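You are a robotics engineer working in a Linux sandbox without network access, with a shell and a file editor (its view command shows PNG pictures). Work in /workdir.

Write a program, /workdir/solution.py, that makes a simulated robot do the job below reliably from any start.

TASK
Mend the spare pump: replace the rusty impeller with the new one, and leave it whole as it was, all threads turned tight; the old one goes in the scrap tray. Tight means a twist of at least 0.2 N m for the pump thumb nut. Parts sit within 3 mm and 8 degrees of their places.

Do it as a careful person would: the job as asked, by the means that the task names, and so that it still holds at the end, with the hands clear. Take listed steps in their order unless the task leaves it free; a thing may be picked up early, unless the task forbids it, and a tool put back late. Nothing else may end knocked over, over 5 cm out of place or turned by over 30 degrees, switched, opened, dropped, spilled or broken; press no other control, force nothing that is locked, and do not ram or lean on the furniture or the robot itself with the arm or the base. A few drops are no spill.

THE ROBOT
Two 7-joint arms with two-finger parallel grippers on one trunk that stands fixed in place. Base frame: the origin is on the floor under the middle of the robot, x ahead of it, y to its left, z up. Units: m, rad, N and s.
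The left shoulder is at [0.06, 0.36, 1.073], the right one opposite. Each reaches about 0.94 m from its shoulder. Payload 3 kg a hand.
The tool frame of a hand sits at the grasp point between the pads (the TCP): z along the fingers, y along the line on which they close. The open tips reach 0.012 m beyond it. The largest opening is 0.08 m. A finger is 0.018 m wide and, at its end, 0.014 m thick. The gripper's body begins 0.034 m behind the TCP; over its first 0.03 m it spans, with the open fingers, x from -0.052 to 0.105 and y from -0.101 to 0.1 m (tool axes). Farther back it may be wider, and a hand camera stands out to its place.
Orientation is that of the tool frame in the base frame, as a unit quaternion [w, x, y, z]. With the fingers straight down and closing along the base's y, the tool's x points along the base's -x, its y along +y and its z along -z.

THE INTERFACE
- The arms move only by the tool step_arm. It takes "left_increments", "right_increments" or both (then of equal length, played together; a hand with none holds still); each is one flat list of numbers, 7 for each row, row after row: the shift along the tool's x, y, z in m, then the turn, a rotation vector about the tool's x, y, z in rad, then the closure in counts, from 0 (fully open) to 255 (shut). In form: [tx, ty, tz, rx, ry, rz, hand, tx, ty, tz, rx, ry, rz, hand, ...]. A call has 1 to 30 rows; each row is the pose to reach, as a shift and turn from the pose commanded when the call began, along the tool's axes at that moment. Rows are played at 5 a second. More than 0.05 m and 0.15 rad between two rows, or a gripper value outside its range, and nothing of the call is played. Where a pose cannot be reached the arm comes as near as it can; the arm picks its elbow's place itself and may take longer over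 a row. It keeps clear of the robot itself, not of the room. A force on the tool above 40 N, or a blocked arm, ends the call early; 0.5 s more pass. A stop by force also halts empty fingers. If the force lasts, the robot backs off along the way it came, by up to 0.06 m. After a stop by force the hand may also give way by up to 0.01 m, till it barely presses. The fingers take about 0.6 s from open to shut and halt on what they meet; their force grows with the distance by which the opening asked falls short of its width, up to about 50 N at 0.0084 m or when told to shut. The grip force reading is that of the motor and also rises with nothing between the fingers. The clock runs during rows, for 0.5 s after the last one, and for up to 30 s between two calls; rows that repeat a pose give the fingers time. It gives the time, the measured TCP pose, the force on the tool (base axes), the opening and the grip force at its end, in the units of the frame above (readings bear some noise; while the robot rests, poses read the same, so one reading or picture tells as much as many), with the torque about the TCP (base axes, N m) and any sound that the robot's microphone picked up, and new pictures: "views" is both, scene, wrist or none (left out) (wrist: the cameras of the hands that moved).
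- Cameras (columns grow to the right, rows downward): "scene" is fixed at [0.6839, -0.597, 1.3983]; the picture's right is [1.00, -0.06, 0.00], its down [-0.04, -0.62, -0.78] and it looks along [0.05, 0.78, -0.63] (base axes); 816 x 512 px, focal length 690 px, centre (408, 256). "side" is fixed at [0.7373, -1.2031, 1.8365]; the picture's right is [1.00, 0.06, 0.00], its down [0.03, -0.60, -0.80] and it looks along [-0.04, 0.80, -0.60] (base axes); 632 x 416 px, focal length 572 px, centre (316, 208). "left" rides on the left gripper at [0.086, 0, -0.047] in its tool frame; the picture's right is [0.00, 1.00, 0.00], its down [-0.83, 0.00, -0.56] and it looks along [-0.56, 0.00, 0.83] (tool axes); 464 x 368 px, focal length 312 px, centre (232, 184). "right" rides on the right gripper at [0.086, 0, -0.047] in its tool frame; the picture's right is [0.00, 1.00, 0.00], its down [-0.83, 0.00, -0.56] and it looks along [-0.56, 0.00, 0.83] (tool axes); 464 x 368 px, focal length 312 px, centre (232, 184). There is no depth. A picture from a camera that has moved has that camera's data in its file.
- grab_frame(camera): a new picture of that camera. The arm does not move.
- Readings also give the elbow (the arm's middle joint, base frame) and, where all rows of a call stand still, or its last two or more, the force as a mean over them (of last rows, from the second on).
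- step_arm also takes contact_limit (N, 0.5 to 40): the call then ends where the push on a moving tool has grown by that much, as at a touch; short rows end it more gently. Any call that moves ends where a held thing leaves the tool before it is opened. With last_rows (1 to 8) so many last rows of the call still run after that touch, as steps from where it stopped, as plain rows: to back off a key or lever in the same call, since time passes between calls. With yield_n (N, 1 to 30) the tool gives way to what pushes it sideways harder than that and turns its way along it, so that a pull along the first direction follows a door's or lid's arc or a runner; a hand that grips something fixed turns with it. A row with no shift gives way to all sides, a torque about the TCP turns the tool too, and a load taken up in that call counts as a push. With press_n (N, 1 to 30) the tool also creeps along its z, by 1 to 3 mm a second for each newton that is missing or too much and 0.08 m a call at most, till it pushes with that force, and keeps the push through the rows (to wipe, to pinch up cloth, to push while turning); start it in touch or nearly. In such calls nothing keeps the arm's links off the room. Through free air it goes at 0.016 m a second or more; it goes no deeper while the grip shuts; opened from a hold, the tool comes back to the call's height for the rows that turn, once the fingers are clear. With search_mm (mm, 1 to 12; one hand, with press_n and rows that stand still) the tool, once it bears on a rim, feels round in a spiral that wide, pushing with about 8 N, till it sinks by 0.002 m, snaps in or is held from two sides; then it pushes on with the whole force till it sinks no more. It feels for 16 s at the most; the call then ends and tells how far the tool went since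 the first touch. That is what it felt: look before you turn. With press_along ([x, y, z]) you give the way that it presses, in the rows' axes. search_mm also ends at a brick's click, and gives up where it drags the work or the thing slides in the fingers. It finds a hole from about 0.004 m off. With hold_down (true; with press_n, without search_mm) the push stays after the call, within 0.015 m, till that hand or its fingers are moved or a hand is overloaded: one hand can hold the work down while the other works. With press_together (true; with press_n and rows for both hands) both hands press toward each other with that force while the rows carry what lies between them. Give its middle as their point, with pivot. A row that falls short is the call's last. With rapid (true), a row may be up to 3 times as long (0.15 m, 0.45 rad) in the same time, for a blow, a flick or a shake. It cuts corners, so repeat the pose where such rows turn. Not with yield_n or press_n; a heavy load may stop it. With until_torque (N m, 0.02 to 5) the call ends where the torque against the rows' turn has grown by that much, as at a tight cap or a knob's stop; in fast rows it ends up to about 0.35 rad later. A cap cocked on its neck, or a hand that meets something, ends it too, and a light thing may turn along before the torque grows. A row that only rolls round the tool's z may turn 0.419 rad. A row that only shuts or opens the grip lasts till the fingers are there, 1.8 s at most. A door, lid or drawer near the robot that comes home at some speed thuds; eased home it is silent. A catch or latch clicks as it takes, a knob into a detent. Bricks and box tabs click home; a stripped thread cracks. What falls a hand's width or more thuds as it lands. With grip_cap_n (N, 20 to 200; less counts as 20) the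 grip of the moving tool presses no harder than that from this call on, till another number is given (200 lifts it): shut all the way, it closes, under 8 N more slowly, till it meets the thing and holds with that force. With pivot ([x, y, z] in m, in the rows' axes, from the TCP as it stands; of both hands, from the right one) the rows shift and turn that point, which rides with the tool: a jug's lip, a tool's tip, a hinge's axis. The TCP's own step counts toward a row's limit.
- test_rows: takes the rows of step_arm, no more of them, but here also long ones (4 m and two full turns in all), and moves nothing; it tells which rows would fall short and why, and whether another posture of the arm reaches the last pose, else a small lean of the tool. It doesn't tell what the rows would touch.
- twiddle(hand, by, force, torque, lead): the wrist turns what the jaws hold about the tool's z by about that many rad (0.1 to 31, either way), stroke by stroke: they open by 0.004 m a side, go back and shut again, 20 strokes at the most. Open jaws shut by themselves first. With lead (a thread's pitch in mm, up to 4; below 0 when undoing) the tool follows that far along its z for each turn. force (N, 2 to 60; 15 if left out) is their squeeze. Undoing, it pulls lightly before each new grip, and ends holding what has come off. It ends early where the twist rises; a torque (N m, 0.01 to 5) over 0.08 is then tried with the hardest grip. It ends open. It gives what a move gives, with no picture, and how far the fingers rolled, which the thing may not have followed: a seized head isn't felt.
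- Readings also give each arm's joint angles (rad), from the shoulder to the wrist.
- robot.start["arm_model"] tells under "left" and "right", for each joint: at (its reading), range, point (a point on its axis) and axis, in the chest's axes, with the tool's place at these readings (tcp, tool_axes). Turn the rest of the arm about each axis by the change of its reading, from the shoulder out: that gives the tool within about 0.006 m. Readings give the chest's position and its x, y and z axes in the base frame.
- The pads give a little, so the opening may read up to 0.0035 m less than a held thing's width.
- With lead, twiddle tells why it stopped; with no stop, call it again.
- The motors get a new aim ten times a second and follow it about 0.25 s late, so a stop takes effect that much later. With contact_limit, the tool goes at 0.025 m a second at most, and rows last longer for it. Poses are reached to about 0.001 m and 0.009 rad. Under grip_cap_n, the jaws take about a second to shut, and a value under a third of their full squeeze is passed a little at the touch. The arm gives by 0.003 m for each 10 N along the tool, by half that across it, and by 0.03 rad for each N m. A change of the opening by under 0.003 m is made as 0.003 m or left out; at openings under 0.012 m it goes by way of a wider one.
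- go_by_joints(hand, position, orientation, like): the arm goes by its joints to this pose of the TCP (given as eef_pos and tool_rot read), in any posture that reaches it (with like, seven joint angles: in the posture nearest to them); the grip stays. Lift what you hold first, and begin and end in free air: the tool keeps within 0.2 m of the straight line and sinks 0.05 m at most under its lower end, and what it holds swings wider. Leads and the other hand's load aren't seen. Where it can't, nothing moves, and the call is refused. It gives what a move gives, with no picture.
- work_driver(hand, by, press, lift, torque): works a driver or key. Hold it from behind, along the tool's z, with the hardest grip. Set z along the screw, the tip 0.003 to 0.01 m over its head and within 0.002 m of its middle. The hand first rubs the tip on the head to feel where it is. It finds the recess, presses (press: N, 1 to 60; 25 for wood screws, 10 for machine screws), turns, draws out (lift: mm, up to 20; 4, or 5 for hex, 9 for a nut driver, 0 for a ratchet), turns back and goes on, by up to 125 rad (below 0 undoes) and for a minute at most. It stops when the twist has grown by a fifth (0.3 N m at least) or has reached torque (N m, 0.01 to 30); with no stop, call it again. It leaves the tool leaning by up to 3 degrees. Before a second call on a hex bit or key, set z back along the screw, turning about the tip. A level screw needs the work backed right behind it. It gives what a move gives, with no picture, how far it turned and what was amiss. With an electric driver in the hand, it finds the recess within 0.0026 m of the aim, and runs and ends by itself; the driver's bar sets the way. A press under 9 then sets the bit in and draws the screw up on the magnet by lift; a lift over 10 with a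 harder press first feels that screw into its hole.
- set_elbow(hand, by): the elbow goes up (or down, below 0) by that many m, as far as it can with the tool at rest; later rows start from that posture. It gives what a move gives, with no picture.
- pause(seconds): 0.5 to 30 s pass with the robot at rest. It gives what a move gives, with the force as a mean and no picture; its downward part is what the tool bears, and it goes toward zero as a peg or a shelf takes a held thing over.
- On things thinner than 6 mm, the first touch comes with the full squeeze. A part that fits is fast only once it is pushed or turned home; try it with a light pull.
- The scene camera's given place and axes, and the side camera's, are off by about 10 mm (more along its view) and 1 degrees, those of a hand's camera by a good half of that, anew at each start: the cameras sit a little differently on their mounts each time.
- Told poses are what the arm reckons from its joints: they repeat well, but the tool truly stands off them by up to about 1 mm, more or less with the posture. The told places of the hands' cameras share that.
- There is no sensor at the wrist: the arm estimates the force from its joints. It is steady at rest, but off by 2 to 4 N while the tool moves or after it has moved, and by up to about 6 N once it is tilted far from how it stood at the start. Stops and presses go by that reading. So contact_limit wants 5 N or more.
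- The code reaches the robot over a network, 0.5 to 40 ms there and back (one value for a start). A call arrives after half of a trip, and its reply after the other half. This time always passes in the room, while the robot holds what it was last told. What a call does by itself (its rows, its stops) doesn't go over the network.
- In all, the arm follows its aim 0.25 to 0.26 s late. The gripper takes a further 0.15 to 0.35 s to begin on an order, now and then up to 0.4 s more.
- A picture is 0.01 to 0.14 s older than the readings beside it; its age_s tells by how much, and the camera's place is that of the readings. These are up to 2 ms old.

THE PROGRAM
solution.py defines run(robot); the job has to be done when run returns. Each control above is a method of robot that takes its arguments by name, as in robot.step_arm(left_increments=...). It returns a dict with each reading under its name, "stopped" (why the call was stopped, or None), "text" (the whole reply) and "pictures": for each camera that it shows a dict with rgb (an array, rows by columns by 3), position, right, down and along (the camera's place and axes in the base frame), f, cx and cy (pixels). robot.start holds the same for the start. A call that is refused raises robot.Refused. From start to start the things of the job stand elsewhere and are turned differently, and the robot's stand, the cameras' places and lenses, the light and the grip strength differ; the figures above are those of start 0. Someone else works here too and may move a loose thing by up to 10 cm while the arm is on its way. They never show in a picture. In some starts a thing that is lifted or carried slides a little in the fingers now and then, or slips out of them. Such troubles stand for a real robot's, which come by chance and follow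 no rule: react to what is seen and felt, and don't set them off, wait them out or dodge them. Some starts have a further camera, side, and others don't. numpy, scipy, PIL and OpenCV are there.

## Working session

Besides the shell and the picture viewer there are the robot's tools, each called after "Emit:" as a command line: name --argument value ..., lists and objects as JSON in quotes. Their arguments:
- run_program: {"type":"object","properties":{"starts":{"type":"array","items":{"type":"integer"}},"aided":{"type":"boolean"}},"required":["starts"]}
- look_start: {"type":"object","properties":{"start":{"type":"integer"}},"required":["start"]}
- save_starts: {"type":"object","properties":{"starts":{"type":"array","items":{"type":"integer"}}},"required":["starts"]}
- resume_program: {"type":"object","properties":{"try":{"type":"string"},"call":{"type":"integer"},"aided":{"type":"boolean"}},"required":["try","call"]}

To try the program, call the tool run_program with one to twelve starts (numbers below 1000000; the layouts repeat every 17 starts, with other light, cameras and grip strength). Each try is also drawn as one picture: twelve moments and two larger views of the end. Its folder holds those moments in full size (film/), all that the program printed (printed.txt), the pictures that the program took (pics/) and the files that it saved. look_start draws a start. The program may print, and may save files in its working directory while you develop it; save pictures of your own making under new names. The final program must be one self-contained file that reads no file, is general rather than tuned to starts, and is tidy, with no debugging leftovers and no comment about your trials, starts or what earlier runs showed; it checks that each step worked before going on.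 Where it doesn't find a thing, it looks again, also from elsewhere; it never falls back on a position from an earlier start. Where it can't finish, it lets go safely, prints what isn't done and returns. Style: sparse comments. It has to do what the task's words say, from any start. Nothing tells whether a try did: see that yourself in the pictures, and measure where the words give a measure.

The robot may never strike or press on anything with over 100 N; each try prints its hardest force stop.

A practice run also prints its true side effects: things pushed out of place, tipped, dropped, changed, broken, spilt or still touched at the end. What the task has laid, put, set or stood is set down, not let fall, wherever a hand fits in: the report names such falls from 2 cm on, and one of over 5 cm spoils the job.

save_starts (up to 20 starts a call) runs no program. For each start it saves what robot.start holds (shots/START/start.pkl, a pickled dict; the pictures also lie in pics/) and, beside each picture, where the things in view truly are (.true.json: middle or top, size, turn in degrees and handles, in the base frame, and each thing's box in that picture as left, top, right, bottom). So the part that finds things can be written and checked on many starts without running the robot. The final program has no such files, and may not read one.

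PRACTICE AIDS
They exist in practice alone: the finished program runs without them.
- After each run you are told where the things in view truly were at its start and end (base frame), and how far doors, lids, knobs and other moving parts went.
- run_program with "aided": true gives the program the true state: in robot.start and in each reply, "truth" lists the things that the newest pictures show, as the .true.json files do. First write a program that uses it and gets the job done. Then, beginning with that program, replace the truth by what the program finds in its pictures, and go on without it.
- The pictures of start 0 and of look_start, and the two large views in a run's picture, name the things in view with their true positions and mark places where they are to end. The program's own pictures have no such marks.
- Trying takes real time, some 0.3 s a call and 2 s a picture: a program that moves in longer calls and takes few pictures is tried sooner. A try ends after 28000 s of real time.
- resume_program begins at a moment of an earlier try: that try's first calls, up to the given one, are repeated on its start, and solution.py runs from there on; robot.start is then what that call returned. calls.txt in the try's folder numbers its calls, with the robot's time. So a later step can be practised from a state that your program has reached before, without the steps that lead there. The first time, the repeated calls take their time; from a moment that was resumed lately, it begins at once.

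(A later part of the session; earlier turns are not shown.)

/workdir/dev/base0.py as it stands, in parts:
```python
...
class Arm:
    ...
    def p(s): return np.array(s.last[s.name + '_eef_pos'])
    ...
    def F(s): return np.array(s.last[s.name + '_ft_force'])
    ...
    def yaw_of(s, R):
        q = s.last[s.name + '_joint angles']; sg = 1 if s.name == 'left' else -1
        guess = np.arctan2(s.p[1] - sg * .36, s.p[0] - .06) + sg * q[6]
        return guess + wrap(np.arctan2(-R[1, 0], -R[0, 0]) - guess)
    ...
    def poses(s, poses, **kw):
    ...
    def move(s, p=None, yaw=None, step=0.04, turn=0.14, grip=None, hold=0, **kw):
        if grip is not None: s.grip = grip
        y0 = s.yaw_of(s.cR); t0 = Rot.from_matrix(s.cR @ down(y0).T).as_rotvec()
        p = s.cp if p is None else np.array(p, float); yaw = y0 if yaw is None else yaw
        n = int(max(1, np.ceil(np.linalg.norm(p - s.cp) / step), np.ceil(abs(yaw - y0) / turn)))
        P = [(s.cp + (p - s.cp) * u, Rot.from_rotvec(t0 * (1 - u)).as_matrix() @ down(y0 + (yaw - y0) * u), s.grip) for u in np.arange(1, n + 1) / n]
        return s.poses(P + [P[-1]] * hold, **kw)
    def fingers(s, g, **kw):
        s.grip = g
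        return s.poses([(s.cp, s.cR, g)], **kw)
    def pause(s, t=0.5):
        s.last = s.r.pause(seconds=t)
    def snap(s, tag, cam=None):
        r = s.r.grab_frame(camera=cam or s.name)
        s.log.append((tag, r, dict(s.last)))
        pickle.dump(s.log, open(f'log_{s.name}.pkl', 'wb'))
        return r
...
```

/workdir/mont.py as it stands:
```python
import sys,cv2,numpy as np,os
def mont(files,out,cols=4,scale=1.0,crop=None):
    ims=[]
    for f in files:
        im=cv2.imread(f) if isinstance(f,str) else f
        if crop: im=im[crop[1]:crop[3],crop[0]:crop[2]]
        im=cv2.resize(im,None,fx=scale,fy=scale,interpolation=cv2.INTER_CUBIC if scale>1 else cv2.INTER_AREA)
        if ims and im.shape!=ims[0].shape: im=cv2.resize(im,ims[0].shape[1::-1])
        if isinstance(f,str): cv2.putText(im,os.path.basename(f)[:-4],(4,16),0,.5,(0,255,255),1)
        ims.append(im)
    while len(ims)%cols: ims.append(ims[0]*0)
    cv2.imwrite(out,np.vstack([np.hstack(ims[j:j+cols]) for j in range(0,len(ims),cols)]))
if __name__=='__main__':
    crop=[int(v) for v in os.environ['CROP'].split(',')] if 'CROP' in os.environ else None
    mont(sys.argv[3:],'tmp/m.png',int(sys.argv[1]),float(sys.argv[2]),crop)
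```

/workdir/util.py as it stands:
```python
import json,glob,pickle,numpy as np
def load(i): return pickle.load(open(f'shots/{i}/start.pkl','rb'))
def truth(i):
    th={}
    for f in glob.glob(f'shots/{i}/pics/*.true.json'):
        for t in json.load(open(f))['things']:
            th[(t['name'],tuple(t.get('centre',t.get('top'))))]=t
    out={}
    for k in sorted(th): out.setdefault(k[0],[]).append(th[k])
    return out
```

```bash
cd /workdir && cut -c1-150 runs/010_start2/printed.txt | grep -v TRUTH | head -24; cut -c1-130 runs/011_start2/printed.txt | tail -13; cat dev/e2.py | head -40; grep -A4 '^ *4[0-9][0-9]' runs/009_start2/calls.txt | tail -8 | cut -c1-200
```

```text
shut 135.0 135.3 0.1 [(0.81, -179.0)]  []
t 125.0 125.1 -0.01 [(0.81, 170.0)]  []
t 115.0 115.1 0.18 [(0.81, 160.0)]  []
t 105.0 105.2 0.16 [(0.81, 150.0)]  []
t 95.0 95.1 0.12 [(0.81, 140.0)]  []
t 85.0 85.1 0.33 [(0.81, 130.0)]  []
t 75.0 75.0 0.18 [(0.81, 120.0)]  []
t 65.0 65.0 0.17 [(0.81, 110.0)]  []
t 55.0 55.0 0.16 [(0.81, 100.0)]  []
t 45.0 45.4 0.2 [(0.81, 91.0)]  []
t 35.0 35.2 0.13 [(0.81, 80.0)]  []
t 25.0 25.1 0.0 [(0.81, 70.0)]  []
t 15.0 15.2 -0.07 [(0.81, 60.0)]  []
t 5.0 4.9 -0.04 [(0.81, 50.0)]  []
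t -5.0 -5.2 0.16 [(0.81, 40.0)]  []
t -15.0 -14.8 0.21 [(0.81, 30.0)]  []
t -25.0 -25.0 0.22 [(0.81, 20.0)]  []
t -35.0 -34.9 0.08 [(0.81, 10.0)]  []
t -45.0 -44.7 0.24 [(0.809, 0.0)]  []
open -45.0 -44.7 0.11 [(0.809, 0.0)]  []
back 135.0 135.8 0.18 [(0.809, 1.0)]  []
free turn 129.3 129.5 0.11 [(0.809, 1.0)]  []
shut 129.3 129.5 0.19 [(0.809, 1.0)]  []
turn 200 0.3 0.03 111.8 111.8 0.09 [(0.809, -17.0)] stopped in row 12 (right hand): the torque grew by the amount asked; t []
turn g135 tq0.1 v0.04 835.1 56.2 [ 0.675  -0.1568  0.8159] 0.3 [(0.809, -20.0)] stopped in row 15 (right hand): the torque grew by
turn g135 tq0.2 v0.04 838.9 67.0 [ 0.6756 -0.1583  0.8161] 0.25 [(0.809, -20.0)] stopped in row 11 (right hand): the torque grew b
turn g135 tq0.3 v0.04 843.5 55.5 [ 0.6753 -0.1578  0.8154] 0.09 [(0.809, -20.0)]  {}
turn g135 tq0.1 v0.15 845.4 83.7 [ 0.6752 -0.1572  0.8156] 0.13 [(0.809, -20.0)] stopped in row 3 (right hand): the torque grew by
turn g135 tq0.2 v0.15 847.9 55.4 [ 0.6757 -0.1587  0.8161] 0.08 [(0.809, -20.0)]  {}
turn g135 tq0.3 v0.15 850.2 55.0 [ 0.676  -0.1588  0.8164] 0.35 [(0.809, -20.0)]  {}
turn g255 tq0.3 v0.04 854.6 81.1 [ 0.6756 -0.1583  0.8162] 0.09 [(0.809, -23.0)] stopped in row 5 (right hand): the torque grew by
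turn g255 tq0.4 v0.04 860.3 74.8 [ 0.6756 -0.1574  0.8159] 0.12 [(0.809, -26.0)] stopped in row 8 (right hand): the torque grew by
turn g255 tq0.5 v0.04 865.4 75.9 [ 0.6756 -0.1582  0.8157] 0.26 [(0.809, -27.0)] stopped in row 8 (right hand): the torque grew by
turn g255 tq0.3 v0.15 869.5 76.1 [ 0.6757 -0.1578  0.8156] 0.34 [(0.809, -27.0)] stopped in row 4 (right hand): the torque grew by
turn g255 tq0.4 v0.15 873.6 74.7 [ 0.6758 -0.1576  0.8155] 0.28 [(0.809, -28.0)] stopped in row 3 (right hand): the torque grew by
turn g255 tq0.5 v0.15 878.5 55.9 [ 0.6755 -0.1581  0.8161] 0.33 [(0.809, -28.0)]  {}
242.4517331123352 106.5
def run(robot):
    a = Arm(robot, 'right'); a.grip = 255
    c = np.array([0.661, -0.103, 0])
    a.show('start')
    a.move(a.p + [0, 0, 0.04], step=0.01); a.show('up')
    for k in range(4): a.pause(); a.show('pause')
    spots = [(0.50, -0.06), (0.53, -0.09), (0.56, -0.12)]
    spots = [(x - 0.025, y - 0.025) for x, y in spots]
    def put(k):
        a.move([*spots[k], 0.87], 0.8); a.move([*spots[k], 0.77]); a.show('over')
        for j in range(3): a.pause(); a.show('pause')
        a.move([*spots[k], 0.745], step=0.002, contact_limit=5); a.show('down'); a.tr('nut')
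        a.fingers(110); a.show('open'); a.move([*spots[k], 0.87]); a.show('up'); a.tr('nut')
    put(0)
    for k, n in ((1, (0.605, -0.088)), (2, (0.702, -0.062))):
        y0, y1 = np.radians(-45), np.radians(135)
        a.move([*n, 0.87], y0, grip=120)
        z = 0.818
        a.move([*n, z], step=0.01, hold=3); a.show('at')
        for j in range(20):
            a.fingers(255, grip_cap_n=200 if j == 0 or k == 2 else 20); a.show(' shut')
            z += 0.000625
            a.move([*n, z], y1, turn=0.4, rapid=True); a.show(' turned')
            if j >= 10:
                z0 = a.p[2]; f0 = a.F[2]
                a.move([*n, z + 0.003], step=0.001); a.show(' pull'); a.tr('nut')
                if a.F[2] - f0 > -3: break
                a.move([*n, z])
            a.fingers(135)
            a.move([*n, z], y0, turn=0.4)
        a.move(a.cp + [0, 0, 0.04], step=0.01); a.show('up')
        put(k)
    for dz, yaw in ((0.91, 0.78), (0.88, 0)):
        a.move(c + [0, 0, dz], yaw, grip=0); a.snap('nonuts')
445 773.1 s step_arm
446 775.3 s step_arm
447 776.4 s step_arm
448 779.8 s step_arm
449 779.8 s grab_frame
450 780.9 s pause
451 781.8 s step_arm
452 782.9 s step_arm
```

```bash
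cd /workdir && cat > dev/e9.py <<'E'
import time
def axes(yaw, lean=0.0):
    return Rot.from_euler('ZY', [yaw, -lean]).as_matrix() @ np.diag([-1., 1., -1.])
def run(robot):
    a = Arm(robot, 'right'); Y = np.radians(45); n = np.array([0.6756, -0.158])
    def T(): return [(t['centre'], t['yaw'], t['tilt']) for t in a.last['truth'] if 'nut' in t['name'] and np.linalg.norm(np.array(t['centre']) - a.p) < .04]
    def sh(tag): print(tag, a.last['time_s'], ((a.p - [*n, .8]) * 1000).round(1), a.F, a.last['right_gripper_width'], T(), (a.last['stopped'] or '')[-110:])
    a.move([*a.p[:2], 0.89], grip=100); a.move([0.535, -0.146, 0.89], Y); a.move([0.535, -0.146, 0.80]); a.snap('nut'); a.pause()
    q = [t['centre'] for t in a.last['truth'] if 'nut' in t['name'] and abs(t['centre'][0] - .535) < .01][0]
    a.move([q[0] + .04, q[1] + .04, 0.80], hold=1); a.snap('nut')
    a.move([*q[:2], 0.79], hold=1); a.snap('nut')
    a.move([*q[:2], 0.756], step=0.01, hold=1); a.snap('nutat'); a.fingers(255); a.snap('nutheld'); print(q, a.p)
    a.move([*q[:2], 0.85], step=0.02);  a.snap('nutheld'); a.move([*n, 0.85]); a.snap('nutheld')
    for off, pn in (((1.5, 0), 6), ((0, 2.5), 6), ((-2.5, -2.5), 6), ((0, 0), 6), ((-1.5, 1), 10)):
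        o = n + np.array(off) / 1000
        a.move([*a.cp[:2], 0.84], step=0.005); a.move([*o, 0.838], step=0.005); sh(f'hover {off}')
        a.move([*o, 0.822], step=0.002, contact_limit=6); sh(' down')
        a.snap('nuton')
        a.poses([(a.cp, a.cR, 255)] * 2, press_n=pn, search_mm=5); sh(' search')
        if off == (1.5, 0): print(a.last['text'][:400])
E
cat dev/base0.py dev/e9.py > solution.py
```

```text
(no output)
```

Emit:
resume_program --try "008_start2" --call 352 --aided true

```text
start 2: the program ran to its end; ended at 694 s after 42 calls; force stops 0; side effects: sp nut is still touched; picture: runs/013_start2/film.png
truly, at the start (base frame, m): new impeller middle [0.596, -0.216, 0.758], turned -163.0 degrees; clear pump cover middle [0.669, -0.095, 0.812], turned -45.0 degrees; pump thumb nut middle [0.702, -0.062, 0.809], turned -45.0 degrees; pump thumb nut middle [0.605, -0.088, 0.809], turned -45.0 degrees; pump thumb nut middle [0.676, -0.159, 0.809], turned -45.0 degrees; rusty impeller middle [0.661, -0.103, 0.791], turned -45.0 degrees; scrap top [0.495, 0.099, 0.744], turned -45.0 degrees; scrap tray middle [0.495, 0.099, 0.755], turned -45.0 degrees; leaflet middle [0.796, 0.118, 0.873], turned -44.0 degrees
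truly, at the end (base frame, m): new impeller middle [0.661, -0.103, 0.791], turned -165.0 degrees; clear pump cover middle [0.668, -0.095, 0.812], turned -45.0 degrees; pump thumb nut middle [0.676, -0.159, 0.817], turned -124.0 degrees; pump thumb nut middle [0.505, -0.112, 0.754], turned 48.0 degrees; pump thumb nut middle [0.47, -0.078, 0.748], turned 126.0 degrees; rusty impeller middle [0.496, 0.099, 0.762], turned -45.0 degrees; scrap top [0.495, 0.099, 0.744], turned -45.0 degrees; leaflet middle [0.796, 0.118, 0.873], turned -44.0 degrees; scrap tray middle [0.495, 0.099, 0.755], turned -45.0 degrees
in, or is held from two sides; the commanded pose is now the measured one
time_s: 662.0
left_eef_pos: [0.4011, 0.3994, 1.1]
left_tool_rot: [0.0, 0.001, 1.0, 0.0]
left_ft_force: [-0.9, -0.2, -0.9]
left_mean force: [-0.7, -0.36, -0.56]
left_moment: [0.29, -0.01, 0.07]
left_gripper_width: 0.0802
left_finger_force: 0.1
left_joint angles: [0.173, -0.695, -0.251, 2.616, -0.171, 1.208, 0.038]
left_elbow: [-0.0751, 0.404, 1.3667]
right_eef_pos: [0.6754, -0.1581, 0.8256]
right_t
hover (0, 2.5) 663.8 [-0.3  2.1 37.8] [-1.5  0.6 -0.4] 0.0258 [([0.676, -0.156, 0.829], -127.0, 0)] 
 down 665.3 [-0.1  1.6 34.7] [-1.6  1.1  1.4] 0.0258 [([0.676, -0.157, 0.826], -127.0, 0)] l changed by as much as was asked; the commanded pose now lies on the row's line, as far along as the tool got
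 search 668.5 [-0.2 -0.1 25.9] [-0.4  0.5  2.1] 0.0258 [([0.676, -0.159, 0.817], -126.0, 0)] 2 (right hand): it sank and bears again, or is held from two sides; the commanded pose is now the measured one
hover (-2.5, -2.5) 670.4 [-2.4 -2.3 37.8] [ 0.7  1.5 -0.9] 0.0258 [([0.674, -0.161, 0.829], -126.0, 0)] 
 down 671.8 [-1.9 -2.4 35.5] [0.5 0.6 0.3] 0.0258 [([0.674, -0.161, 0.826], -126.0, 0)] l changed by as much as was asked; the commanded pose now lies on the row's line, as far along as the tool got
 search 675.9 [-0.3 -0.4 25.8] [0.2 0.7 2.1] 0.0258 [([0.676, -0.159, 0.817], -125.0, 0)] 2 (right hand): it sank and bears again, or is held from two sides; the commanded pose is now the measured one
hover (0, 0) 677.8 [-0.3 -0.4 37.7] [ 0.2  0.6 -1.2] 0.0258 [([0.676, -0.159, 0.829], -125.0, 0)] 
 down 680.0 [-0.3 -0.4 26. ] [ 0.8 -1.4  0.8] 0.0255 [([0.676, -0.159, 0.817], -124.0, 0)] l changed by as much as was asked; the commanded pose now lies on the row's line, as far along as the tool got
 search 685.1 [-0.3 -0.4 25.9] [ 0.3 -1.4  1.1] 0.0255 [([0.676, -0.159, 0.817], -124.0, 0)] 2 (right hand): it sank and bears again, or is held from two sides; the commanded pose is now the measured one
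hover (-1.5, 1) 686.9 [-1.3  1.5 38.2] [ 0.6 -1.4  0.8] 0.0255 [([0.675, -0.157, 0.829], -124.0, 0)] 
 down 689.2 [-0.4 -0.2 26.4] [ 0.  -3.3  2.7] 0.0255 [([0.676, -0.159, 0.817], -124.0, 0)] l changed by as much as was asked; the commanded pose now lies on the row's line, as far along as the tool got
 search 694.4 [-0.3 -0.2 26.4] [-0.9 -1.5  2.2] 0.0255 [([0.676, -0.159, 0.817], -124.0, 0)] 2 (right hand): it sank and bears again, or is held from two sides; the commanded pose is now the measured one
```

```bash
cd /workdir && head -5 runs/013_start2/printed.txt | cut -c1-330; python3 mont.py 4 0.85 $(ls runs/013_start2/pics/*right*.png | tail -13 | head -12)
```

```text
[0.535, -0.146, 0.748] [ 0.5346 -0.1467  0.756 ]
hover (1.5, 0) 657.4 [ 1.8 -0.2 38.1] [ 0.7 -0.6 -0.1] 0.0258 [([0.678, -0.159, 0.83], -127.0, 0)] 
 down 659.0 [ 1.2  0.4 34.1] [ 0.1 -0.3  0.4] 0.0258 [([0.678, -0.158, 0.826], -127.0, 0)] l changed by as much as was asked; the commanded pose now lies on the row's line, as far along as the tool got
 search 662.0 [-0.2 -0.1 25.6] [0.7 1.1 0.4] 0.0258 [([0.676, -0.159, 0.817], -127.0, 0)] 2 (right hand): it sank and bears again, or is held from two sides; the commanded pose is now the measured one
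time_s: 662.0
```

View /workdir/tmp/m.png

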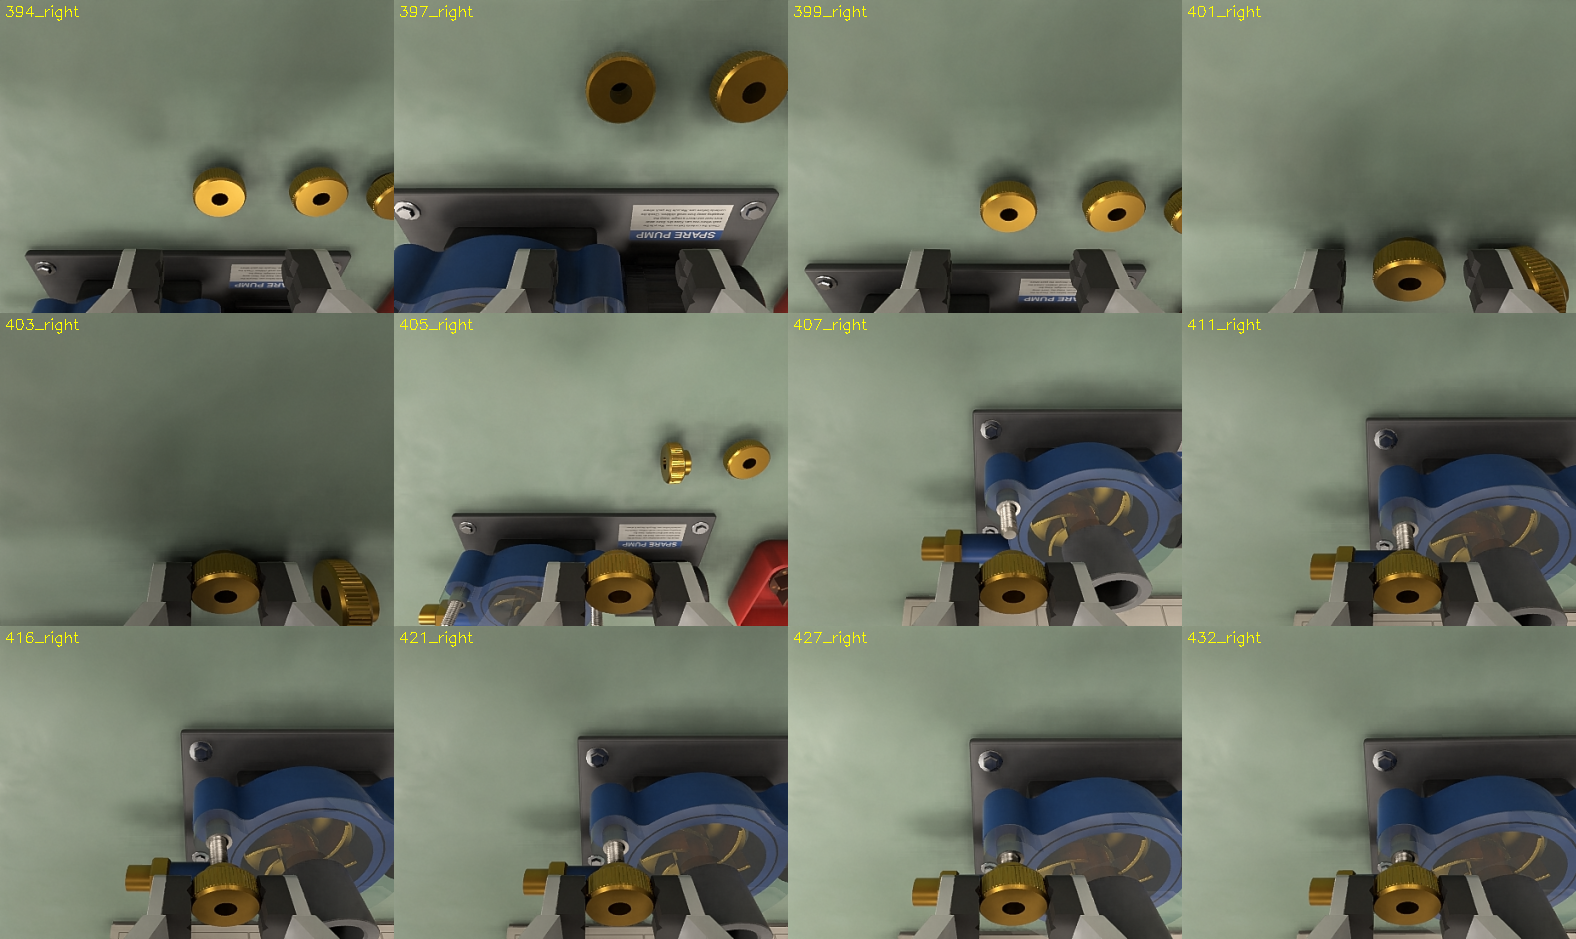

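```bash
cd /workdir && cat > dev/e10.py <<'E'
def run(robot):
    a = Arm(robot, 'right'); Y = np.radians(45); c = np.array([0.6605, -0.1025]); D = np.radians
    def T(n): return [(t['centre'], t['yaw'], t['tilt']) for t in a.last['truth'] if n in t['name']]
    def sh(tag, n): print(tag, a.last['time_s'], ((a.p - [*c, .8]) * 1000).round(1), round(np.degrees(a.yaw_of(a.R)), 1), a.F[2], T(n), (a.last['stopped'] or '')[30:75])
    p = np.array([0.596, -0.216])
    a.move([*(p + .04), 0.86], Y, grip=100); a.move([*(p + .04), 0.83]); a.snap('imp'); a.move([*p, 0.83]); a.snap('imp')
    a.move([*p, 0.773], Y + D(2), step=0.01, hold=1); a.fingers(255); a.snap('impheld'); a.pause(); sh('held', 'new')
    a.move([*p, 0.865], step=0.02); a.move([*c, 0.865], Y); a.snap('impheld')
    for off, dy in (((2, 0), 0), ((-2, 2.5), 4), ((0, 0), 20), ((1.5, 1.5), -25)):
        o = c + np.array(off) / 1000
        a.move([*a.cp[:2], 0.832], step=0.004); a.move([*o, 0.83], Y + D(dy), step=0.005)
        a.move([*o, 0.80], step=0.003, contact_limit=6); sh(f'down {off} {dy}', 'new')
        a.poses([(a.cp, a.cR, 255)] * 2, press_n=6, search_mm=4); sh(' search', 'new')
        if a.p[2] > 0.81:
            a.move(None, Y + D(dy) + D(65), turn=0.05, press_n=6, until_torque=0.35); sh(' turn', 'new')
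    a.move([*a.cp[:2], 0.80], step=0.003, contact_limit=6); sh('down', 'new')
    a.fingers(160); a.move([*a.cp[:2], 0.85], step=0.01); a.snap('impin'); a.move([*(c + .03), 0.87], Y, grip=60); a.snap('impin')
    s = np.array([0.7305, -0.3095])
    a.move([*(s + .04), 0.87]); a.snap('cover'); a.move([*s, 0.83]); a.snap('cover')
    a.move([*s, 0.771], step=0.01, hold=1); a.fingers(255); a.snap('coverheld'); a.pause(); sh('held', 'cover')
    a.move([*s, 0.865], step=0.02); a.move([*c, 0.865]); a.snap('coverheld')
    for off, dy in (((2, 0), 0), ((-2, 2.5), 0.7), ((0, 0), 2), ((1, 1), -3.5)):
        o = c + np.array(off) / 1000
        a.move([*a.cp[:2], 0.856], step=0.004); a.move([*o, 0.855], Y + D(dy), step=0.005); a.snap('coverheld')
        a.move([*o, 0.818], step=0.003, contact_limit=6); sh(f'down {off} {dy}', 'cover')
        a.poses([(a.cp, a.cR, 255)] * 2, press_n=6, search_mm=4); sh(' search', 'cover')
E
cat dev/base0.py dev/e10.py > solution.py
```

```text
(no output)
```

Emit:
resume_program --try "007_start2" --call 258 --aided true

```text
start 2: the program ran to its end; ended at 654 s after 67 calls; force stops 0; side effects: sp cover is still touched; picture: runs/014_start2/film.png
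truly, at the start (base frame, m): new impeller middle [0.596, -0.216, 0.758], turned -163.0 degrees; clear pump cover middle [0.669, -0.095, 0.812], turned -45.0 degrees; pump thumb nut middle [0.702, -0.062, 0.809], turned -45.0 degrees; pump thumb nut middle [0.605, -0.088, 0.809], turned -45.0 degrees; pump thumb nut middle [0.676, -0.159, 0.809], turned -45.0 degrees; rusty impeller middle [0.661, -0.103, 0.791], turned -45.0 degrees; scrap top [0.495, 0.099, 0.744], turned -45.0 degrees; scrap tray middle [0.495, 0.099, 0.755], turned -45.0 degrees; leaflet middle [0.796, 0.118, 0.873], turned -44.0 degrees
truly, at the end (base frame, m): new impeller middle [0.661, -0.103, 0.794], turned -151.0 degrees; clear pump cover middle [0.669, -0.095, 0.812], turned -45.0 degrees; pump thumb nut middle [0.535, -0.146, 0.748], turned -127.0 degrees; pump thumb nut middle [0.498, -0.11, 0.748], turned 43.0 degrees; pump thumb nut middle [0.47, -0.078, 0.748], turned 126.0 degrees; rusty impeller middle [0.496, 0.099, 0.762], turned -45.0 degrees; scrap top [0.495, 0.099, 0.744], turned -45.0 degrees; leaflet middle [0.796, 0.118, 0.873], turned -44.0 degrees; scrap tray middle [0.495, 0.099, 0.755], turned -45.0 degrees
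held 514.3 [ -64.8 -114.5  -26.9] 46.9 -0.4 [([0.597, -0.217, 0.758], -163.0, 0)] 
down (2, 0) 0 521.9 [ 2.7 -1.1 24.5] 44.8 -0.1 [([0.665, -0.103, 0.81], -165.0, 1)]  the force on the tool changed by as much as 
 search 530.2 [ 0.  -1.1  6.5] 45.2 -2.4 [([0.661, -0.103, 0.791], -164.0, 2)]  it sank and bears again, or is held from two
down (-2, 2.5) 4 534.4 [-1.9  2.3 22.2] 48.7 0.5 [([0.66, -0.1, 0.807], -161.0, 1)]  the force on the tool changed by as much as 
 search 539.6 [-1.1 -0.3  6.3] 48.7 -0.5 [([0.661, -0.103, 0.791], -161.0, 1)]  it sank and bears again, or is held from two
down (0, 0) 20 544.2 [ 0.2 -0.4 20.4] 64.8 0.3 [([0.662, -0.103, 0.806], -145.0, 0)]  the force on the tool changed by as much as 
 search 550.7 [-1.9 -2.7 19.4] 64.9 -2.0 [([0.66, -0.104, 0.804], -143.0, 4)]  it sank and bears again, or is held from two
 turn 557.0 [ 0.7 -1.1 12.5] 129.9 3.7 [([0.661, -0.103, 0.798], -89.0, 1)] 
down (1.5, 1.5) -25 563.3 [-1.2  0.6 19.9] 20.3 -1.0 [([0.661, -0.102, 0.804], 157.0, 2)]  the force on the tool changed by as much as 
 search 568.9 [-0.6 -0.1 19.6] 19.7 -1.9 [([0.662, -0.103, 0.804], 155.0, 2)]  it sank and bears again, or is held from two
 turn 574.1 [-0.2 -0.6  9.4] 84.5 4.6 [([0.661, -0.103, 0.794], -146.0, 0)] 
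down 575.1 [-0.2 -0.6  9.4] 84.4 2.4 [([0.661, -0.103, 0.794], -146.0, 0)]  the force on the tool changed by as much as 
held 586.4 [  72.1 -205.6  -28.6] 45.8 1.7 [([0.74, -0.303, 0.76], -45.0, 0)] 
down (2, 0) 0 596.4 [ 1.9  1.1 23.3] 45.8 3.5 [([0.67, -0.096, 0.812], -45.0, 0)] : the force on the tool changed by as much as
 search 613.5 [ 0.2  1.2 22.6] 46.2 4.9 [([0.668, -0.095, 0.812], -44.0, 0)] 
down (-2, 2.5) 0.7 617.8 [-3.5  2.6 50.5] 46.3 -1.5 [([0.665, -0.093, 0.84], -44.0, 1)]  the force on the tool changed by as much as 
 search 625.8 [ 1.   1.5 22.5] 45.8 2.4 [([0.669, -0.095, 0.812], -45.0, 0)]  it sank and bears again, or is held from two
down (0, 0) 2 630.3 [ 0.3  0.  49.4] 46.9 -0.7 [([0.668, -0.096, 0.839], -44.0, 0)]  the force on the tool changed by as much as 
 search 637.4 [ 1.5  1.7 22.6] 46.1 0.1 [([0.669, -0.094, 0.812], -45.0, 0)]  it sank and bears again, or is held from two
down (1, 1) -3.5 641.8 [ 1.2  1.4 49.6] 41.5 0.5 [([0.67, -0.095, 0.839], -49.0, 0)]  the force on the tool changed by as much as 
 search 653.9 [ 1.2  1.7 22.3] 45.7 1.6 [([0.669, -0.095, 0.812], -45.0, 0)]  it sank and bears again, or is held from two
```

```bash
cd /workdir && mkdir -p src && cat > src/a_view.py <<'E'
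"""Replace the rusty impeller of the spare pump with the new one."""
import cv2
import numpy as np
from scipy import ndimage
from scipy.optimize import least_squares
from scipy.spatial.transform import Rotation as Rot

PI = np.pi
UP = np.array([0.0, 0.0, 1.0])


def wrap(angle, period=2 * PI):
    return (angle + period / 2) % period - period / 2


def about_z(angle):
    c, s = np.cos(angle), np.sin(angle)
    return np.array([[c, -s, 0.0], [s, c, 0.0], [0.0, 0.0, 1.0]])


def heading(angle):
    return np.array([np.cos(angle), np.sin(angle), 0.0])


def at(point, z):
    return np.array([point[0], point[1], z])


def apart(a, b):
    return np.hypot(a[0] - b[0], a[1] - b[1])


def ramp(value, low, high):
    return np.clip((value - low) / (high - low), 0, 1)


def ring(radius, z, count=36, middle=(0.0, 0.0)):
    a = np.arange(count) * 2 * PI / count
    return np.c_[middle[0] + radius * np.cos(a), middle[1] + radius * np.sin(a), np.full(count, z)]


def line(a, b, count):
    return np.linspace(a, b, count)


class Camera:
    """A camera's offset on its mount and its colour cast, both learnt from pictures."""

    def __init__(self):
        self.mount = np.zeros(6)
        self.cast = None


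class View:
    def __init__(self, picture, camera):
        self.camera = camera
        self.f = picture["f"]
        self.centre = np.array([picture["cx"], picture["cy"]]) - 0.5
        self.told_place = np.array(picture["position"], float)
        self.told_axes = np.array([picture[k] for k in ("right", "down", "along")], float).T
        self.aim(camera.mount)
        rgb = cv2.GaussianBlur(np.asarray(picture["rgb"], np.float32), (0, 0), 0.7)
        log = np.log(rgb + 8)
        red, blue = log[..., 0] - log[..., 1], log[..., 2] - log[..., 1]
        cast = camera.cast
        if cast is None:
            cast, share = self.bench_tint(red, blue, rgb[..., 1])
            if share > 0.15:
                camera.cast = cast
        red, blue = red - cast[0], blue - cast[1]
        light = log.mean(axis=2)
        self.maps = {
            "light": light,
            "green": ramp(-red, 0.03, 0.09) * ramp(red, -0.45, -0.35) * ramp(-blue, -0.01, 0.04) * ramp(blue, -0.35, -0.25),
            "blue": ramp(blue - red, 0.25, 0.45) * ramp(blue, 0.08, 0.2),
            "red": ramp(red, 0.55, 0.8) * ramp(blue, -0.4, -0.25),
            "brass": ramp(red - blue, 0.35, 0.75) * ramp(-blue - 0.9 * red, 0.0, 0.2),
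            "rust": ramp(red, 0.15, 0.3) * ramp(red + blue, -0.15, 0.0) * ramp(-red, -0.85, -0.65),
            "pale": ramp(red, -0.06, -0.01) * ramp(blue - red, -0.4, -0.3) * ramp(light, 4.2, 4.5),
        }
        self.red, self.blue, self.rgb = red, blue, rgb

    @staticmethod
    def bench_tint(red, blue, green):
        """How far the bench's colour is from its plain green, and how much of the picture it fills."""
        likely = (red + blue < -0.12) & (red < 0.02) & (red > -0.45) & (blue < 0.1) & (blue > -0.4) & (green > 50) & (green < 240)
        if likely.mean() < 0.02:
            return np.zeros(2, np.float32), 0.0
        counts, r, b = np.histogram2d(red[likely], blue[likely], 60, [[-0.5, 0.1], [-0.45, 0.15]])
        i, j = np.unravel_index(ndimage.gaussian_filter(counts, 1.5).argmax(), counts.shape)
        share = np.mean(np.hypot(red - r[i] - 0.005, blue - b[j] - 0.005) < 0.05)
        return np.float32([r[i] + 0.005 + 0.16, b[j] + 0.005 + 0.12]), share

    def aim(self, mount):
        self.place = self.told_place + self.told_axes @ mount[:3]
        self.axes = self.told_axes @ Rot.from_rotvec(mount[3:]).as_matrix()

    def project(self, points):
        local = (points - self.place) @ self.axes
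        return self.centre + self.f * local[..., :2] / np.maximum(local[..., 2:], 1e-3)

    def ground(self, pixel, z):
        ray = self.axes @ np.append((pixel - self.centre) / self.f, 1)
        return self.place + ray * (z - self.place[2]) / ray[2]

    def sample(self, kind, pixels, outside=np.nan):
        grid = np.clip(pixels, -9, 9999).astype(np.float32).reshape(len(pixels), -1, 2)
        values = cv2.remap(self.maps[kind], grid, None, cv2.INTER_LINEAR, borderValue=outside)
        return values.reshape(pixels.shape[:-1])
E
cat > dev/t1.py <<'E'
import sys; sys.path[:0]=['.','src']
from a_view import *
from util import *
from mont import mont
def classes(v):
    cols=dict(green=(0,120,0),blue=(255,60,0),red=(0,0,255),brass=(0,220,255),rust=(160,0,160),pale=(200,200,200))
    return np.clip(sum(v.maps[k][...,None]*np.array(c) for k,c in cols.items()),0,255).astype(np.uint8)
if __name__=='__main__':
  ims=[]
  for s in (0,3,4,5,7,9,10,11,12,14,15,1):
    L=pickle.load(open(f'runs/012_start{s}/log_right.pkl','rb'))
    cam=Camera(); v=View(L[0][1]['pictures']['right'],cam); print(s,cam.cast)
    k=[0,5,7,3][len(ims)//2%4]
    v=View(L[k][1]['pictures']['right'],cam)
    ims+= [v.rgb[...,::-1].astype(np.uint8),classes(v)]
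  mont(ims,'tmp/m.png',6,.62)
E
python3 dev/t1.py
```

```text
0 [ 0.055 -0.025]
3 [0.075 0.005]
4 [ 0.105 -0.045]
5 [ 0.065 -0.025]
7 [ 0.075 -0.075]
9 [0.035 0.015]
10 [ 0.075 -0.065]
11 [ 0.055 -0.025]
12 [0.045 0.045]
14 [-0.055  0.045]
15 [0.035 0.005]
1 [0.025 0.055]
```

View /workdir/tmp/m.png

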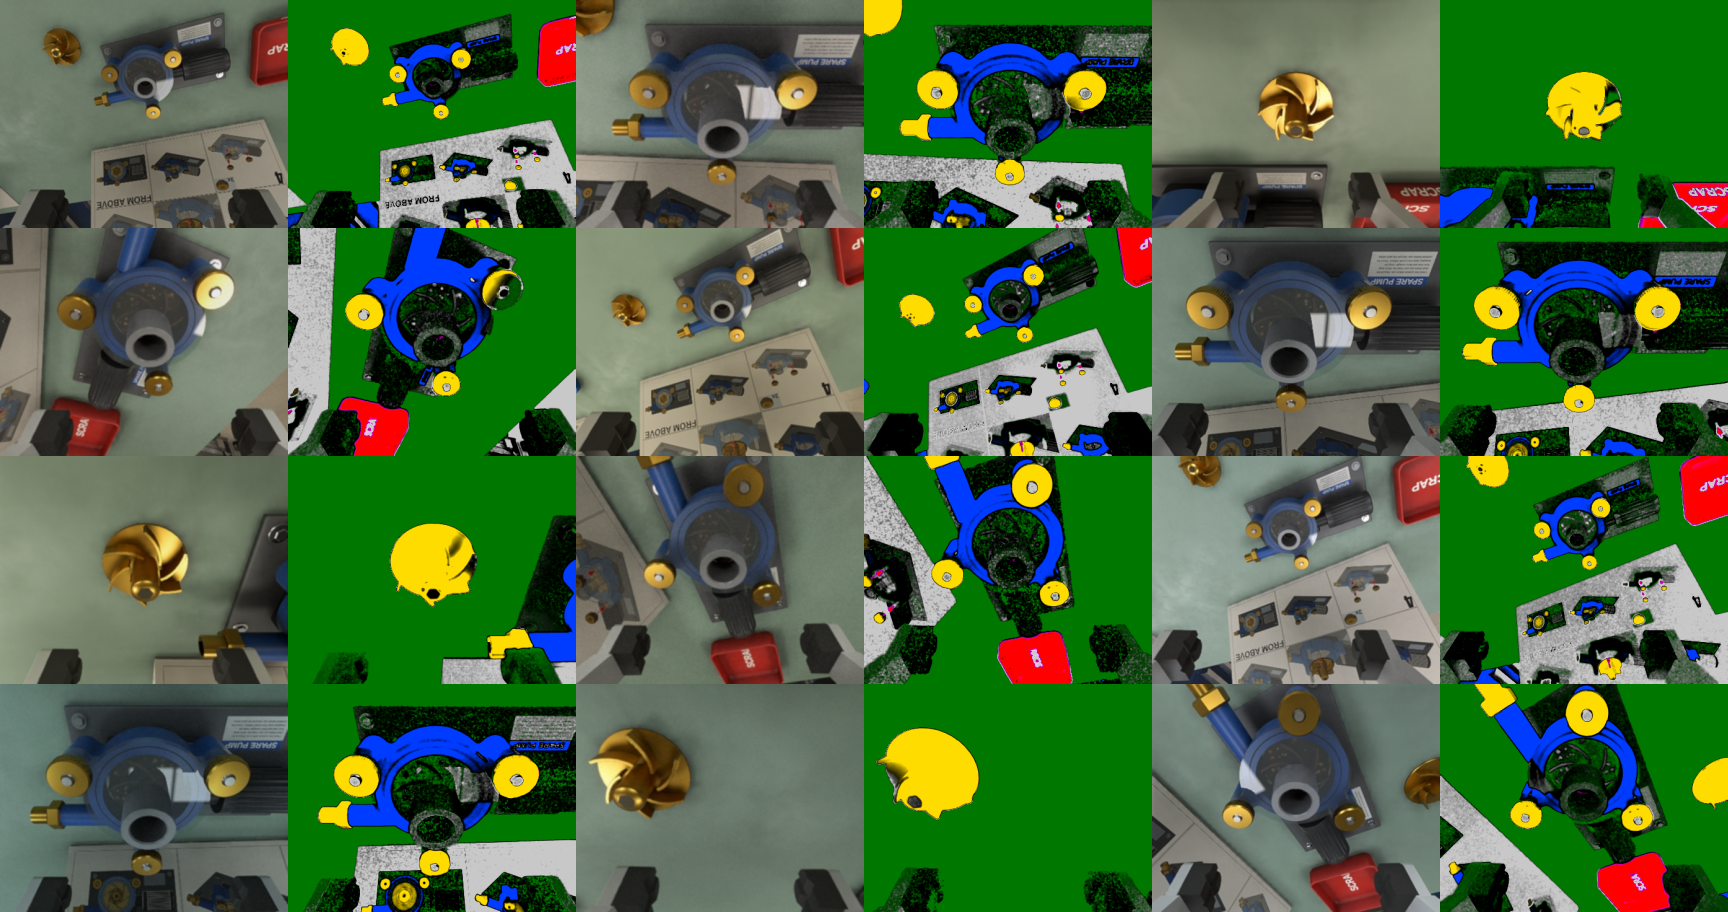

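```bash
cd /workdir && cat > dev/data.py <<'E'
import sys; sys.path[:0]=['.','src','dev']
import pickle, numpy as np
S=(0,1,3,4,5,7,9,10,11,12,14,15)
def log(s): return pickle.load(open(f'runs/012_start{s}/log_right.pkl','rb'))
def tr(r,name): return [t for t in r['truth'] if name in t['name']]
E
python3 - <<'E'
import sys; sys.path[:0]=['/workdir/dev']
import os; os.chdir('/workdir')
from data import *
from a_view import *
for s in S:
    L=log(s); cam=Camera(); v=View(L[0][1]['pictures']['right'],cam)
    out=[]
    v=View(L[5][1]['pictures']['right'],cam)
    # grey: inlet side
    p=v.project(np.array([*tr(L[5][1],'rusty')[0]['centre'][:2],0.81])); p=p.astype(int)
    g=(np.median(v.red[p[1]-15:p[1]-5,p[0]-8:p[0]+8]),np.median(v.blue[p[1]-15:p[1]-5,p[0]-8:p[0]+8]))
    A=np.concatenate([View(L[k][1]['pictures']['right'],cam).rgb[:280].reshape(-1,3) for k in (6,7)])
    A=A[(A[:,0]>A[:,2]+8)]
    top=A[np.argsort(-A[:,1])[[5,100,300,600]]]
    print(s,np.round(g,2),top.round().astype(int).tolist(), max(L[k][1]['pictures']['right']['rgb'].reshape(-1,3).max(0).tolist() for k in range(8)))
E
```

```text
0 [-0.07 -0.  ] [[249, 241, 144], [248, 238, 140], [252, 235, 127], [250, 224, 111]] [255, 255, 255]
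1 [-0.07 -0.01] [[255, 255, 152], [253, 252, 164], [254, 246, 146], [253, 237, 127]] [255, 255, 255]
3 [-0.06 -0.01] [[245, 236, 172], [243, 233, 166], [243, 228, 139], [244, 222, 124]] [255, 255, 246]
4 [-0.07 -0.01] [[255, 253, 191], [255, 252, 183], [253, 250, 185], [251, 245, 168]] [255, 255, 252]
5 [-0.06  0.  ] [[255, 255, 168], [255, 255, 182], [255, 255, 175], [254, 254, 171]] [255, 255, 204]
7 [-0.05 -0.02] [[255, 244, 143], [242, 240, 161], [241, 238, 160], [246, 232, 130]] [255, 255, 255]
9 [-0.05 -0.01] [[255, 255, 150], [255, 254, 144], [255, 249, 134], [255, 235, 113]] [255, 255, 255]
10 [-0.06 -0.01] [[246, 244, 154], [243, 239, 144], [245, 233, 133], [245, 226, 118]] [255, 255, 242]
11 [-0.05 -0.02] [[255, 255, 163], [254, 254, 162], [255, 248, 135], [252, 240, 124]] [255, 255, 255]
12 [-0.06  0.  ] [[255, 255, 195], [255, 255, 195], [253, 253, 196], [255, 245, 135]] [255, 255, 255]
14 [-0.06 -0.01] [[214, 224, 138], [210, 221, 135], [212, 216, 122], [212, 200, 98]] [228, 235, 158]
15 [-0.05 -0.02] [[253, 251, 175], [251, 249, 174], [252, 245, 151], [253, 238, 136]] [255, 255, 255]
```

```bash
cd /workdir && python3 - <<'E'
import re
s=open('src/a_view.py').read()
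a=s.index('        self.maps = {'); b=s.index('    @staticmethod')
s=s[:a]+'''        glare = ramp(-blue, 0.17, 0.27) * ramp(light, 5.0, 5.25)
        brass = np.maximum(ramp(red - blue, 0.4, 0.8) * ramp(-blue - 0.9 * red, -0.06, 0.14), glare)
        green = ramp(-red, 0.02, 0.06) * ramp(red, -0.3, -0.22) * ramp(-blue, 0.02, 0.06) * ramp(blue, -0.3, -0.22)
        plain = ramp(red, -0.07, -0.03) * ramp(-abs(red - blue), -0.4, -0.3) * (1 - glare)
        self.maps = {
            "light": light,
            "green": green,
            "brass": brass,
            "plain": plain,
            "pale": plain * ramp(light, 4.2, 4.5),
            "blue": ramp(blue - red, 0.2, 0.4) * ramp(blue, 0.08, 0.2),
            "red": ramp(red, 0.6, 0.85) * ramp(blue, -0.4, -0.25),
            "rust": ramp(red, 0.18, 0.32) * ramp(red + blue, -0.1, 0.05) * ramp(-red, -0.9, -0.7),
            "colour": np.sqrt(rgb),
        }
        self.red, self.blue, self.rgb = red, blue, rgb

'''+s[b:]
s=s.replace('r[i] + 0.005 + 0.16, b[j] + 0.005 + 0.12','r[i] + 0.105, b[j] + 0.115')
a=s.index('    def sample')
s=s[:a]+'''    def sample(self, kind, pixels, outside=np.nan):
        image = self.maps[kind]
        grid = np.clip(pixels, -9, 9999).astype(np.float32).reshape(len(pixels), -1, 2)
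        values = cv2.remap(image, grid, None, cv2.INTER_LINEAR, borderValue=(outside,) * 4)
        return values.reshape(pixels.shape[:-1] + image.shape[2:])

    def share(self, kind, points):
        return float(self.sample(kind, self.project(points), 0.0).mean())


class Edge:
    """A model edge: `kind` lies inside it (outside with sign -1); kind None is a thin dark line.

    The points run anticlockwise, or are a cloud whose outline is meant.
    """

    def __init__(self, points, kind, sign=1, outline=False, weight=1.0):
        self.points, self.kind, self.sign, self.outline, self.weight = points, kind, sign, outline, weight

    def trace(self, view, place, axes):
        pixels = view.project(place + self.points @ axes.T)
        if self.outline:
            normals = ring(1, 0, 40)[:, :2]
            outer = (pixels @ normals.T).argmax(axis=0)
            return self.points[outer], pixels[outer], normals
        along = np.gradient(pixels, axis=0)
        along /= np.linalg.norm(along, axis=1, keepdims=True) + 1e-9
        return self.points, pixels, along[:, ::-1] * [-1, 1]

    def response(self, view, pixels, normals, reach):
        steps = np.arange(-2 * reach - 4, 2 * reach + 5) / 2
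        lines = pixels[:, None] + steps[:, None] * normals[:, None]
        if self.kind is None:
            light = view.sample("light", lines)
            strength = 6 * (np.minimum(light[:, :-8], light[:, 8:]) - light[:, 4:-4])
        else:
            colour = view.sample("colour", lines)
            strength = np.linalg.norm(colour[:, 5:-3] - colour[:, 3:-5], axis=2)
            if self.sign:
                inner = view.sample(self.kind, lines)
                strength *= ramp(self.sign * (inner[:, :-8] - inner[:, 8:]), 0, 0.1 if self.kind == "light" else 0.4)
        return steps[4:-4], np.nan_to_num(strength).clip(0)

    def match(self, view, place, axes, reach):
        """Model points, the edge pixels found for them, the edge normals and a weight for each."""
        points, pixels, normals = self.trace(view, place, axes)
        steps, strength = self.response(view, pixels, normals, reach)
        left, mid, right = strength[:, :-2], strength[:, 1:-1], strength[:, 2:]
        appeal = np.tanh(mid) * np.exp(-(steps[1:-1] / reach) ** 2) * ((mid >= left) & (mid > right))
        rows, best = np.arange(len(points)), appeal.argmax(axis=1)
        left, mid, right = left[rows, best], mid[rows, best], right[rows, best]
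        shift = steps[best + 1] + 0.25 * (right - left) / np.maximum(2 * mid - left - right, 1e-6)
        weight = ramp(mid, 0.15, 0.6) * (appeal[rows, best] > 0)
        return points, pixels + np.clip(shift, -reach, reach)[:, None] * normals, normals, weight * self.weight


def match_all(view, edges, place, axes, reach):
    return [np.concatenate(column) for column in zip(*(e.match(view, place, axes, reach) for e in edges))]


def misses(view, matches, place, axes):
    points, pixels, normals, _ = matches
    return ((view.project(place + points @ axes.T) - pixels) * normals).sum(axis=1)


def agreement(view, matches, place, axes):
    return float(np.mean((matches[3] > 0.1) & (abs(misses(view, matches, place, axes)) < 1.0)))


def scan(view, marks, middle, span, cell, yaws=(0.0,)):
    """Score a pattern of colour marks at every place of a grid; gives places, scores and yaws."""
    n = int(span / cell)
    pad = int(max(np.hypot(*m[1][:, :2].T).max() for m in marks) / cell) + 1
    steps = np.arange(-n - pad, n + pad + 1) * cell
    grid = middle + np.stack(np.meshgrid(steps, steps, [0.0], indexing="ij"), axis=-1)[:, :, 0]
    layers = [weight * view.sample(kind, view.project(grid + UP * points[0, 2]), 0.25) for kind, points, weight in marks]
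    scores = np.zeros((len(yaws), 2 * n + 1, 2 * n + 1), np.float32)
    for score, yaw in zip(scores, yaws):
        for layer, (_, points, _) in zip(layers, marks):
            cells = np.rint(points @ about_z(yaw).T / cell).astype(int) + pad
            score += sum(layer[i:i + 2 * n + 1, j:j + 2 * n + 1] for i, j, _ in cells) / len(cells)
    return grid[pad:-pad, pad:-pad].reshape(-1, 3), scores.max(axis=0).ravel(), np.asarray(yaws)[scores.argmax(axis=0).ravel()]


def best_of(places, scores, yaws):
    k = scores.argmax()
    return places[k], float(scores[k]), float(yaws[k])
'''
open('src/a_view.py','w').write(s)
E
cat > dev/t2.py <<'E'
from data import *
from a_view import *
from mont import mont
STUD=np.radians([90,210,330])
# dims in mm
D0=dict(rs=58,rn=13.4,n0=69,n1=76,ri=12.5,ro=18.5,zi=92,rg=40.5)
def model(d):
    d={k:v/1000 for k,v in d.items()}
    E=[]
    for a in STUD:
        m=d['rs']*heading(a)
        E.append(Edge(np.vstack([ring(d['rn'],d['n0'],90,m),ring(d['rn'],d['n1'],90,m),ring(d['rn']-.001,d['n1']+.001,90,m)]),'brass',outline=True))
    E+=[Edge(ring(d['ri'],d['zi']),'light',-1),Edge(ring(d['ro'],d['zi']),'light',1),Edge(ring(d['rg'],0.052,60),None)]
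    return E
NUTM=[('brass',np.vstack([ring(.009,.077,8,.058*heading(a)) for a in STUD]),1),('brass',np.vstack([ring(.019,.074,8,.058*heading(a)) for a in STUD]),-.5)]
def single(v,E,p,yaw):
    x=np.r_[p,yaw]
    for reach in (6,3):
        M=match_all(v,E,x[:3],about_z(x[3]),reach)
        x=least_squares(lambda x:misses(v,M,x[:3],about_z(x[3]))*M[3],x,x_scale=[1e-3]*3+[.02],loss='cauchy',f_scale=reach/4).x
    return x
def calib(s,E,idx=range(6)):
    L=log(s); cam=Camera(); V=[View(L[k][1]['pictures']['right'],cam) for k in idx]
    t=tr(L[0][1],'rusty')[0]; p=np.array([*t['centre'][:2],.74]); yaw=np.radians(t['yaw'])
    Ms=[]
    for v in V:
        q,sc,y=best_of(*scan(v,NUTM,p,.025,.0015,yaw+np.radians([-4,-2,0,2,4])))
        x=single(v,E,q,y); Ms.append(match_all(v,E,x[:3],about_z(x[3]),2))
    def res(x):
        out=[]
        for v,M in zip(V,Ms):
            v.aim(x[:6]); out.append(misses(v,M,np.r_[x[6:8],.74],about_z(x[8]))*M[3])
        return np.concatenate(out)
    x=np.r_[np.zeros(6),p[:2],yaw]
    for it in range(3):
        x=least_squares(res,x,x_scale=[1e-3]*3+[.005]*3+[1e-3]*2+[.01],loss='cauchy' if it else 'linear',f_scale=.6).x; res(x)
        Ms=[match_all(v,E,np.r_[x[6:8],.74],about_z(x[8]),2) for v in V]
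    cam.mount=x[:6]
    P=np.r_[x[6:8],.74]
    return L,cam,V,Ms,P,x[8],(P-p),x[8]-yaw
def draw(v,M,P,A,k=2):
    im=cv2.resize(v.rgb[...,::-1].astype(np.uint8),None,fx=k,fy=k,interpolation=cv2.INTER_CUBIC)
    for q,w,u in zip(M[1],M[3],v.project(P+M[0]@A.T)):
        cv2.circle(im,tuple(np.rint((u+.5)*k-.5).astype(int).tolist()),1,(0,0,255),-1)
        if w>.1: cv2.circle(im,tuple(np.rint((q+.5)*k-.5).astype(int).tolist()),1,(0,255,0),-1)
    return im
if __name__=='__main__':
    E=model(D0)
    for s in S:
        L,cam,V,Ms,P,yaw,dp,dy=calib(s,E)
        off=[]
        for e in E[2:]:
            r=[]
            for v in V[1:]:
                M=e.match(v,P,about_z(yaw),2); r+=list(-misses(v,M,P,about_z(yaw))[M[3]>.3])
            off.append(np.median(r))
        print(s,(cam.mount[:3]*1000).round(1),np.degrees(cam.mount[3:]).round(2),(dp[:2]*1000).round(1),np.degrees(dy).round(2),[round(agreement(v,M,P,about_z(yaw)),2) for v,M in zip(V,Ms)],np.round(off,2))
        if s==4: mont([draw(v,M,P,about_z(yaw)) for v,M in zip(V,Ms)][2:],'tmp/m.png',2,1,(100,0,850,560))
E
cd /workdir && time PYTHONPATH=dev python3 dev/t2.py
```

```text
Traceback (most recent call last):
  File "/workdir/dev/t2.py", line 2, in <module>
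    from a_view import *
  File "/workdir/src/a_view.py", line 2, in <module>
    import cv2
ModuleNotFoundError: No module named 'cv2'

real	0m0.144s
user	0m0.217s
sys	0m0.024s
```

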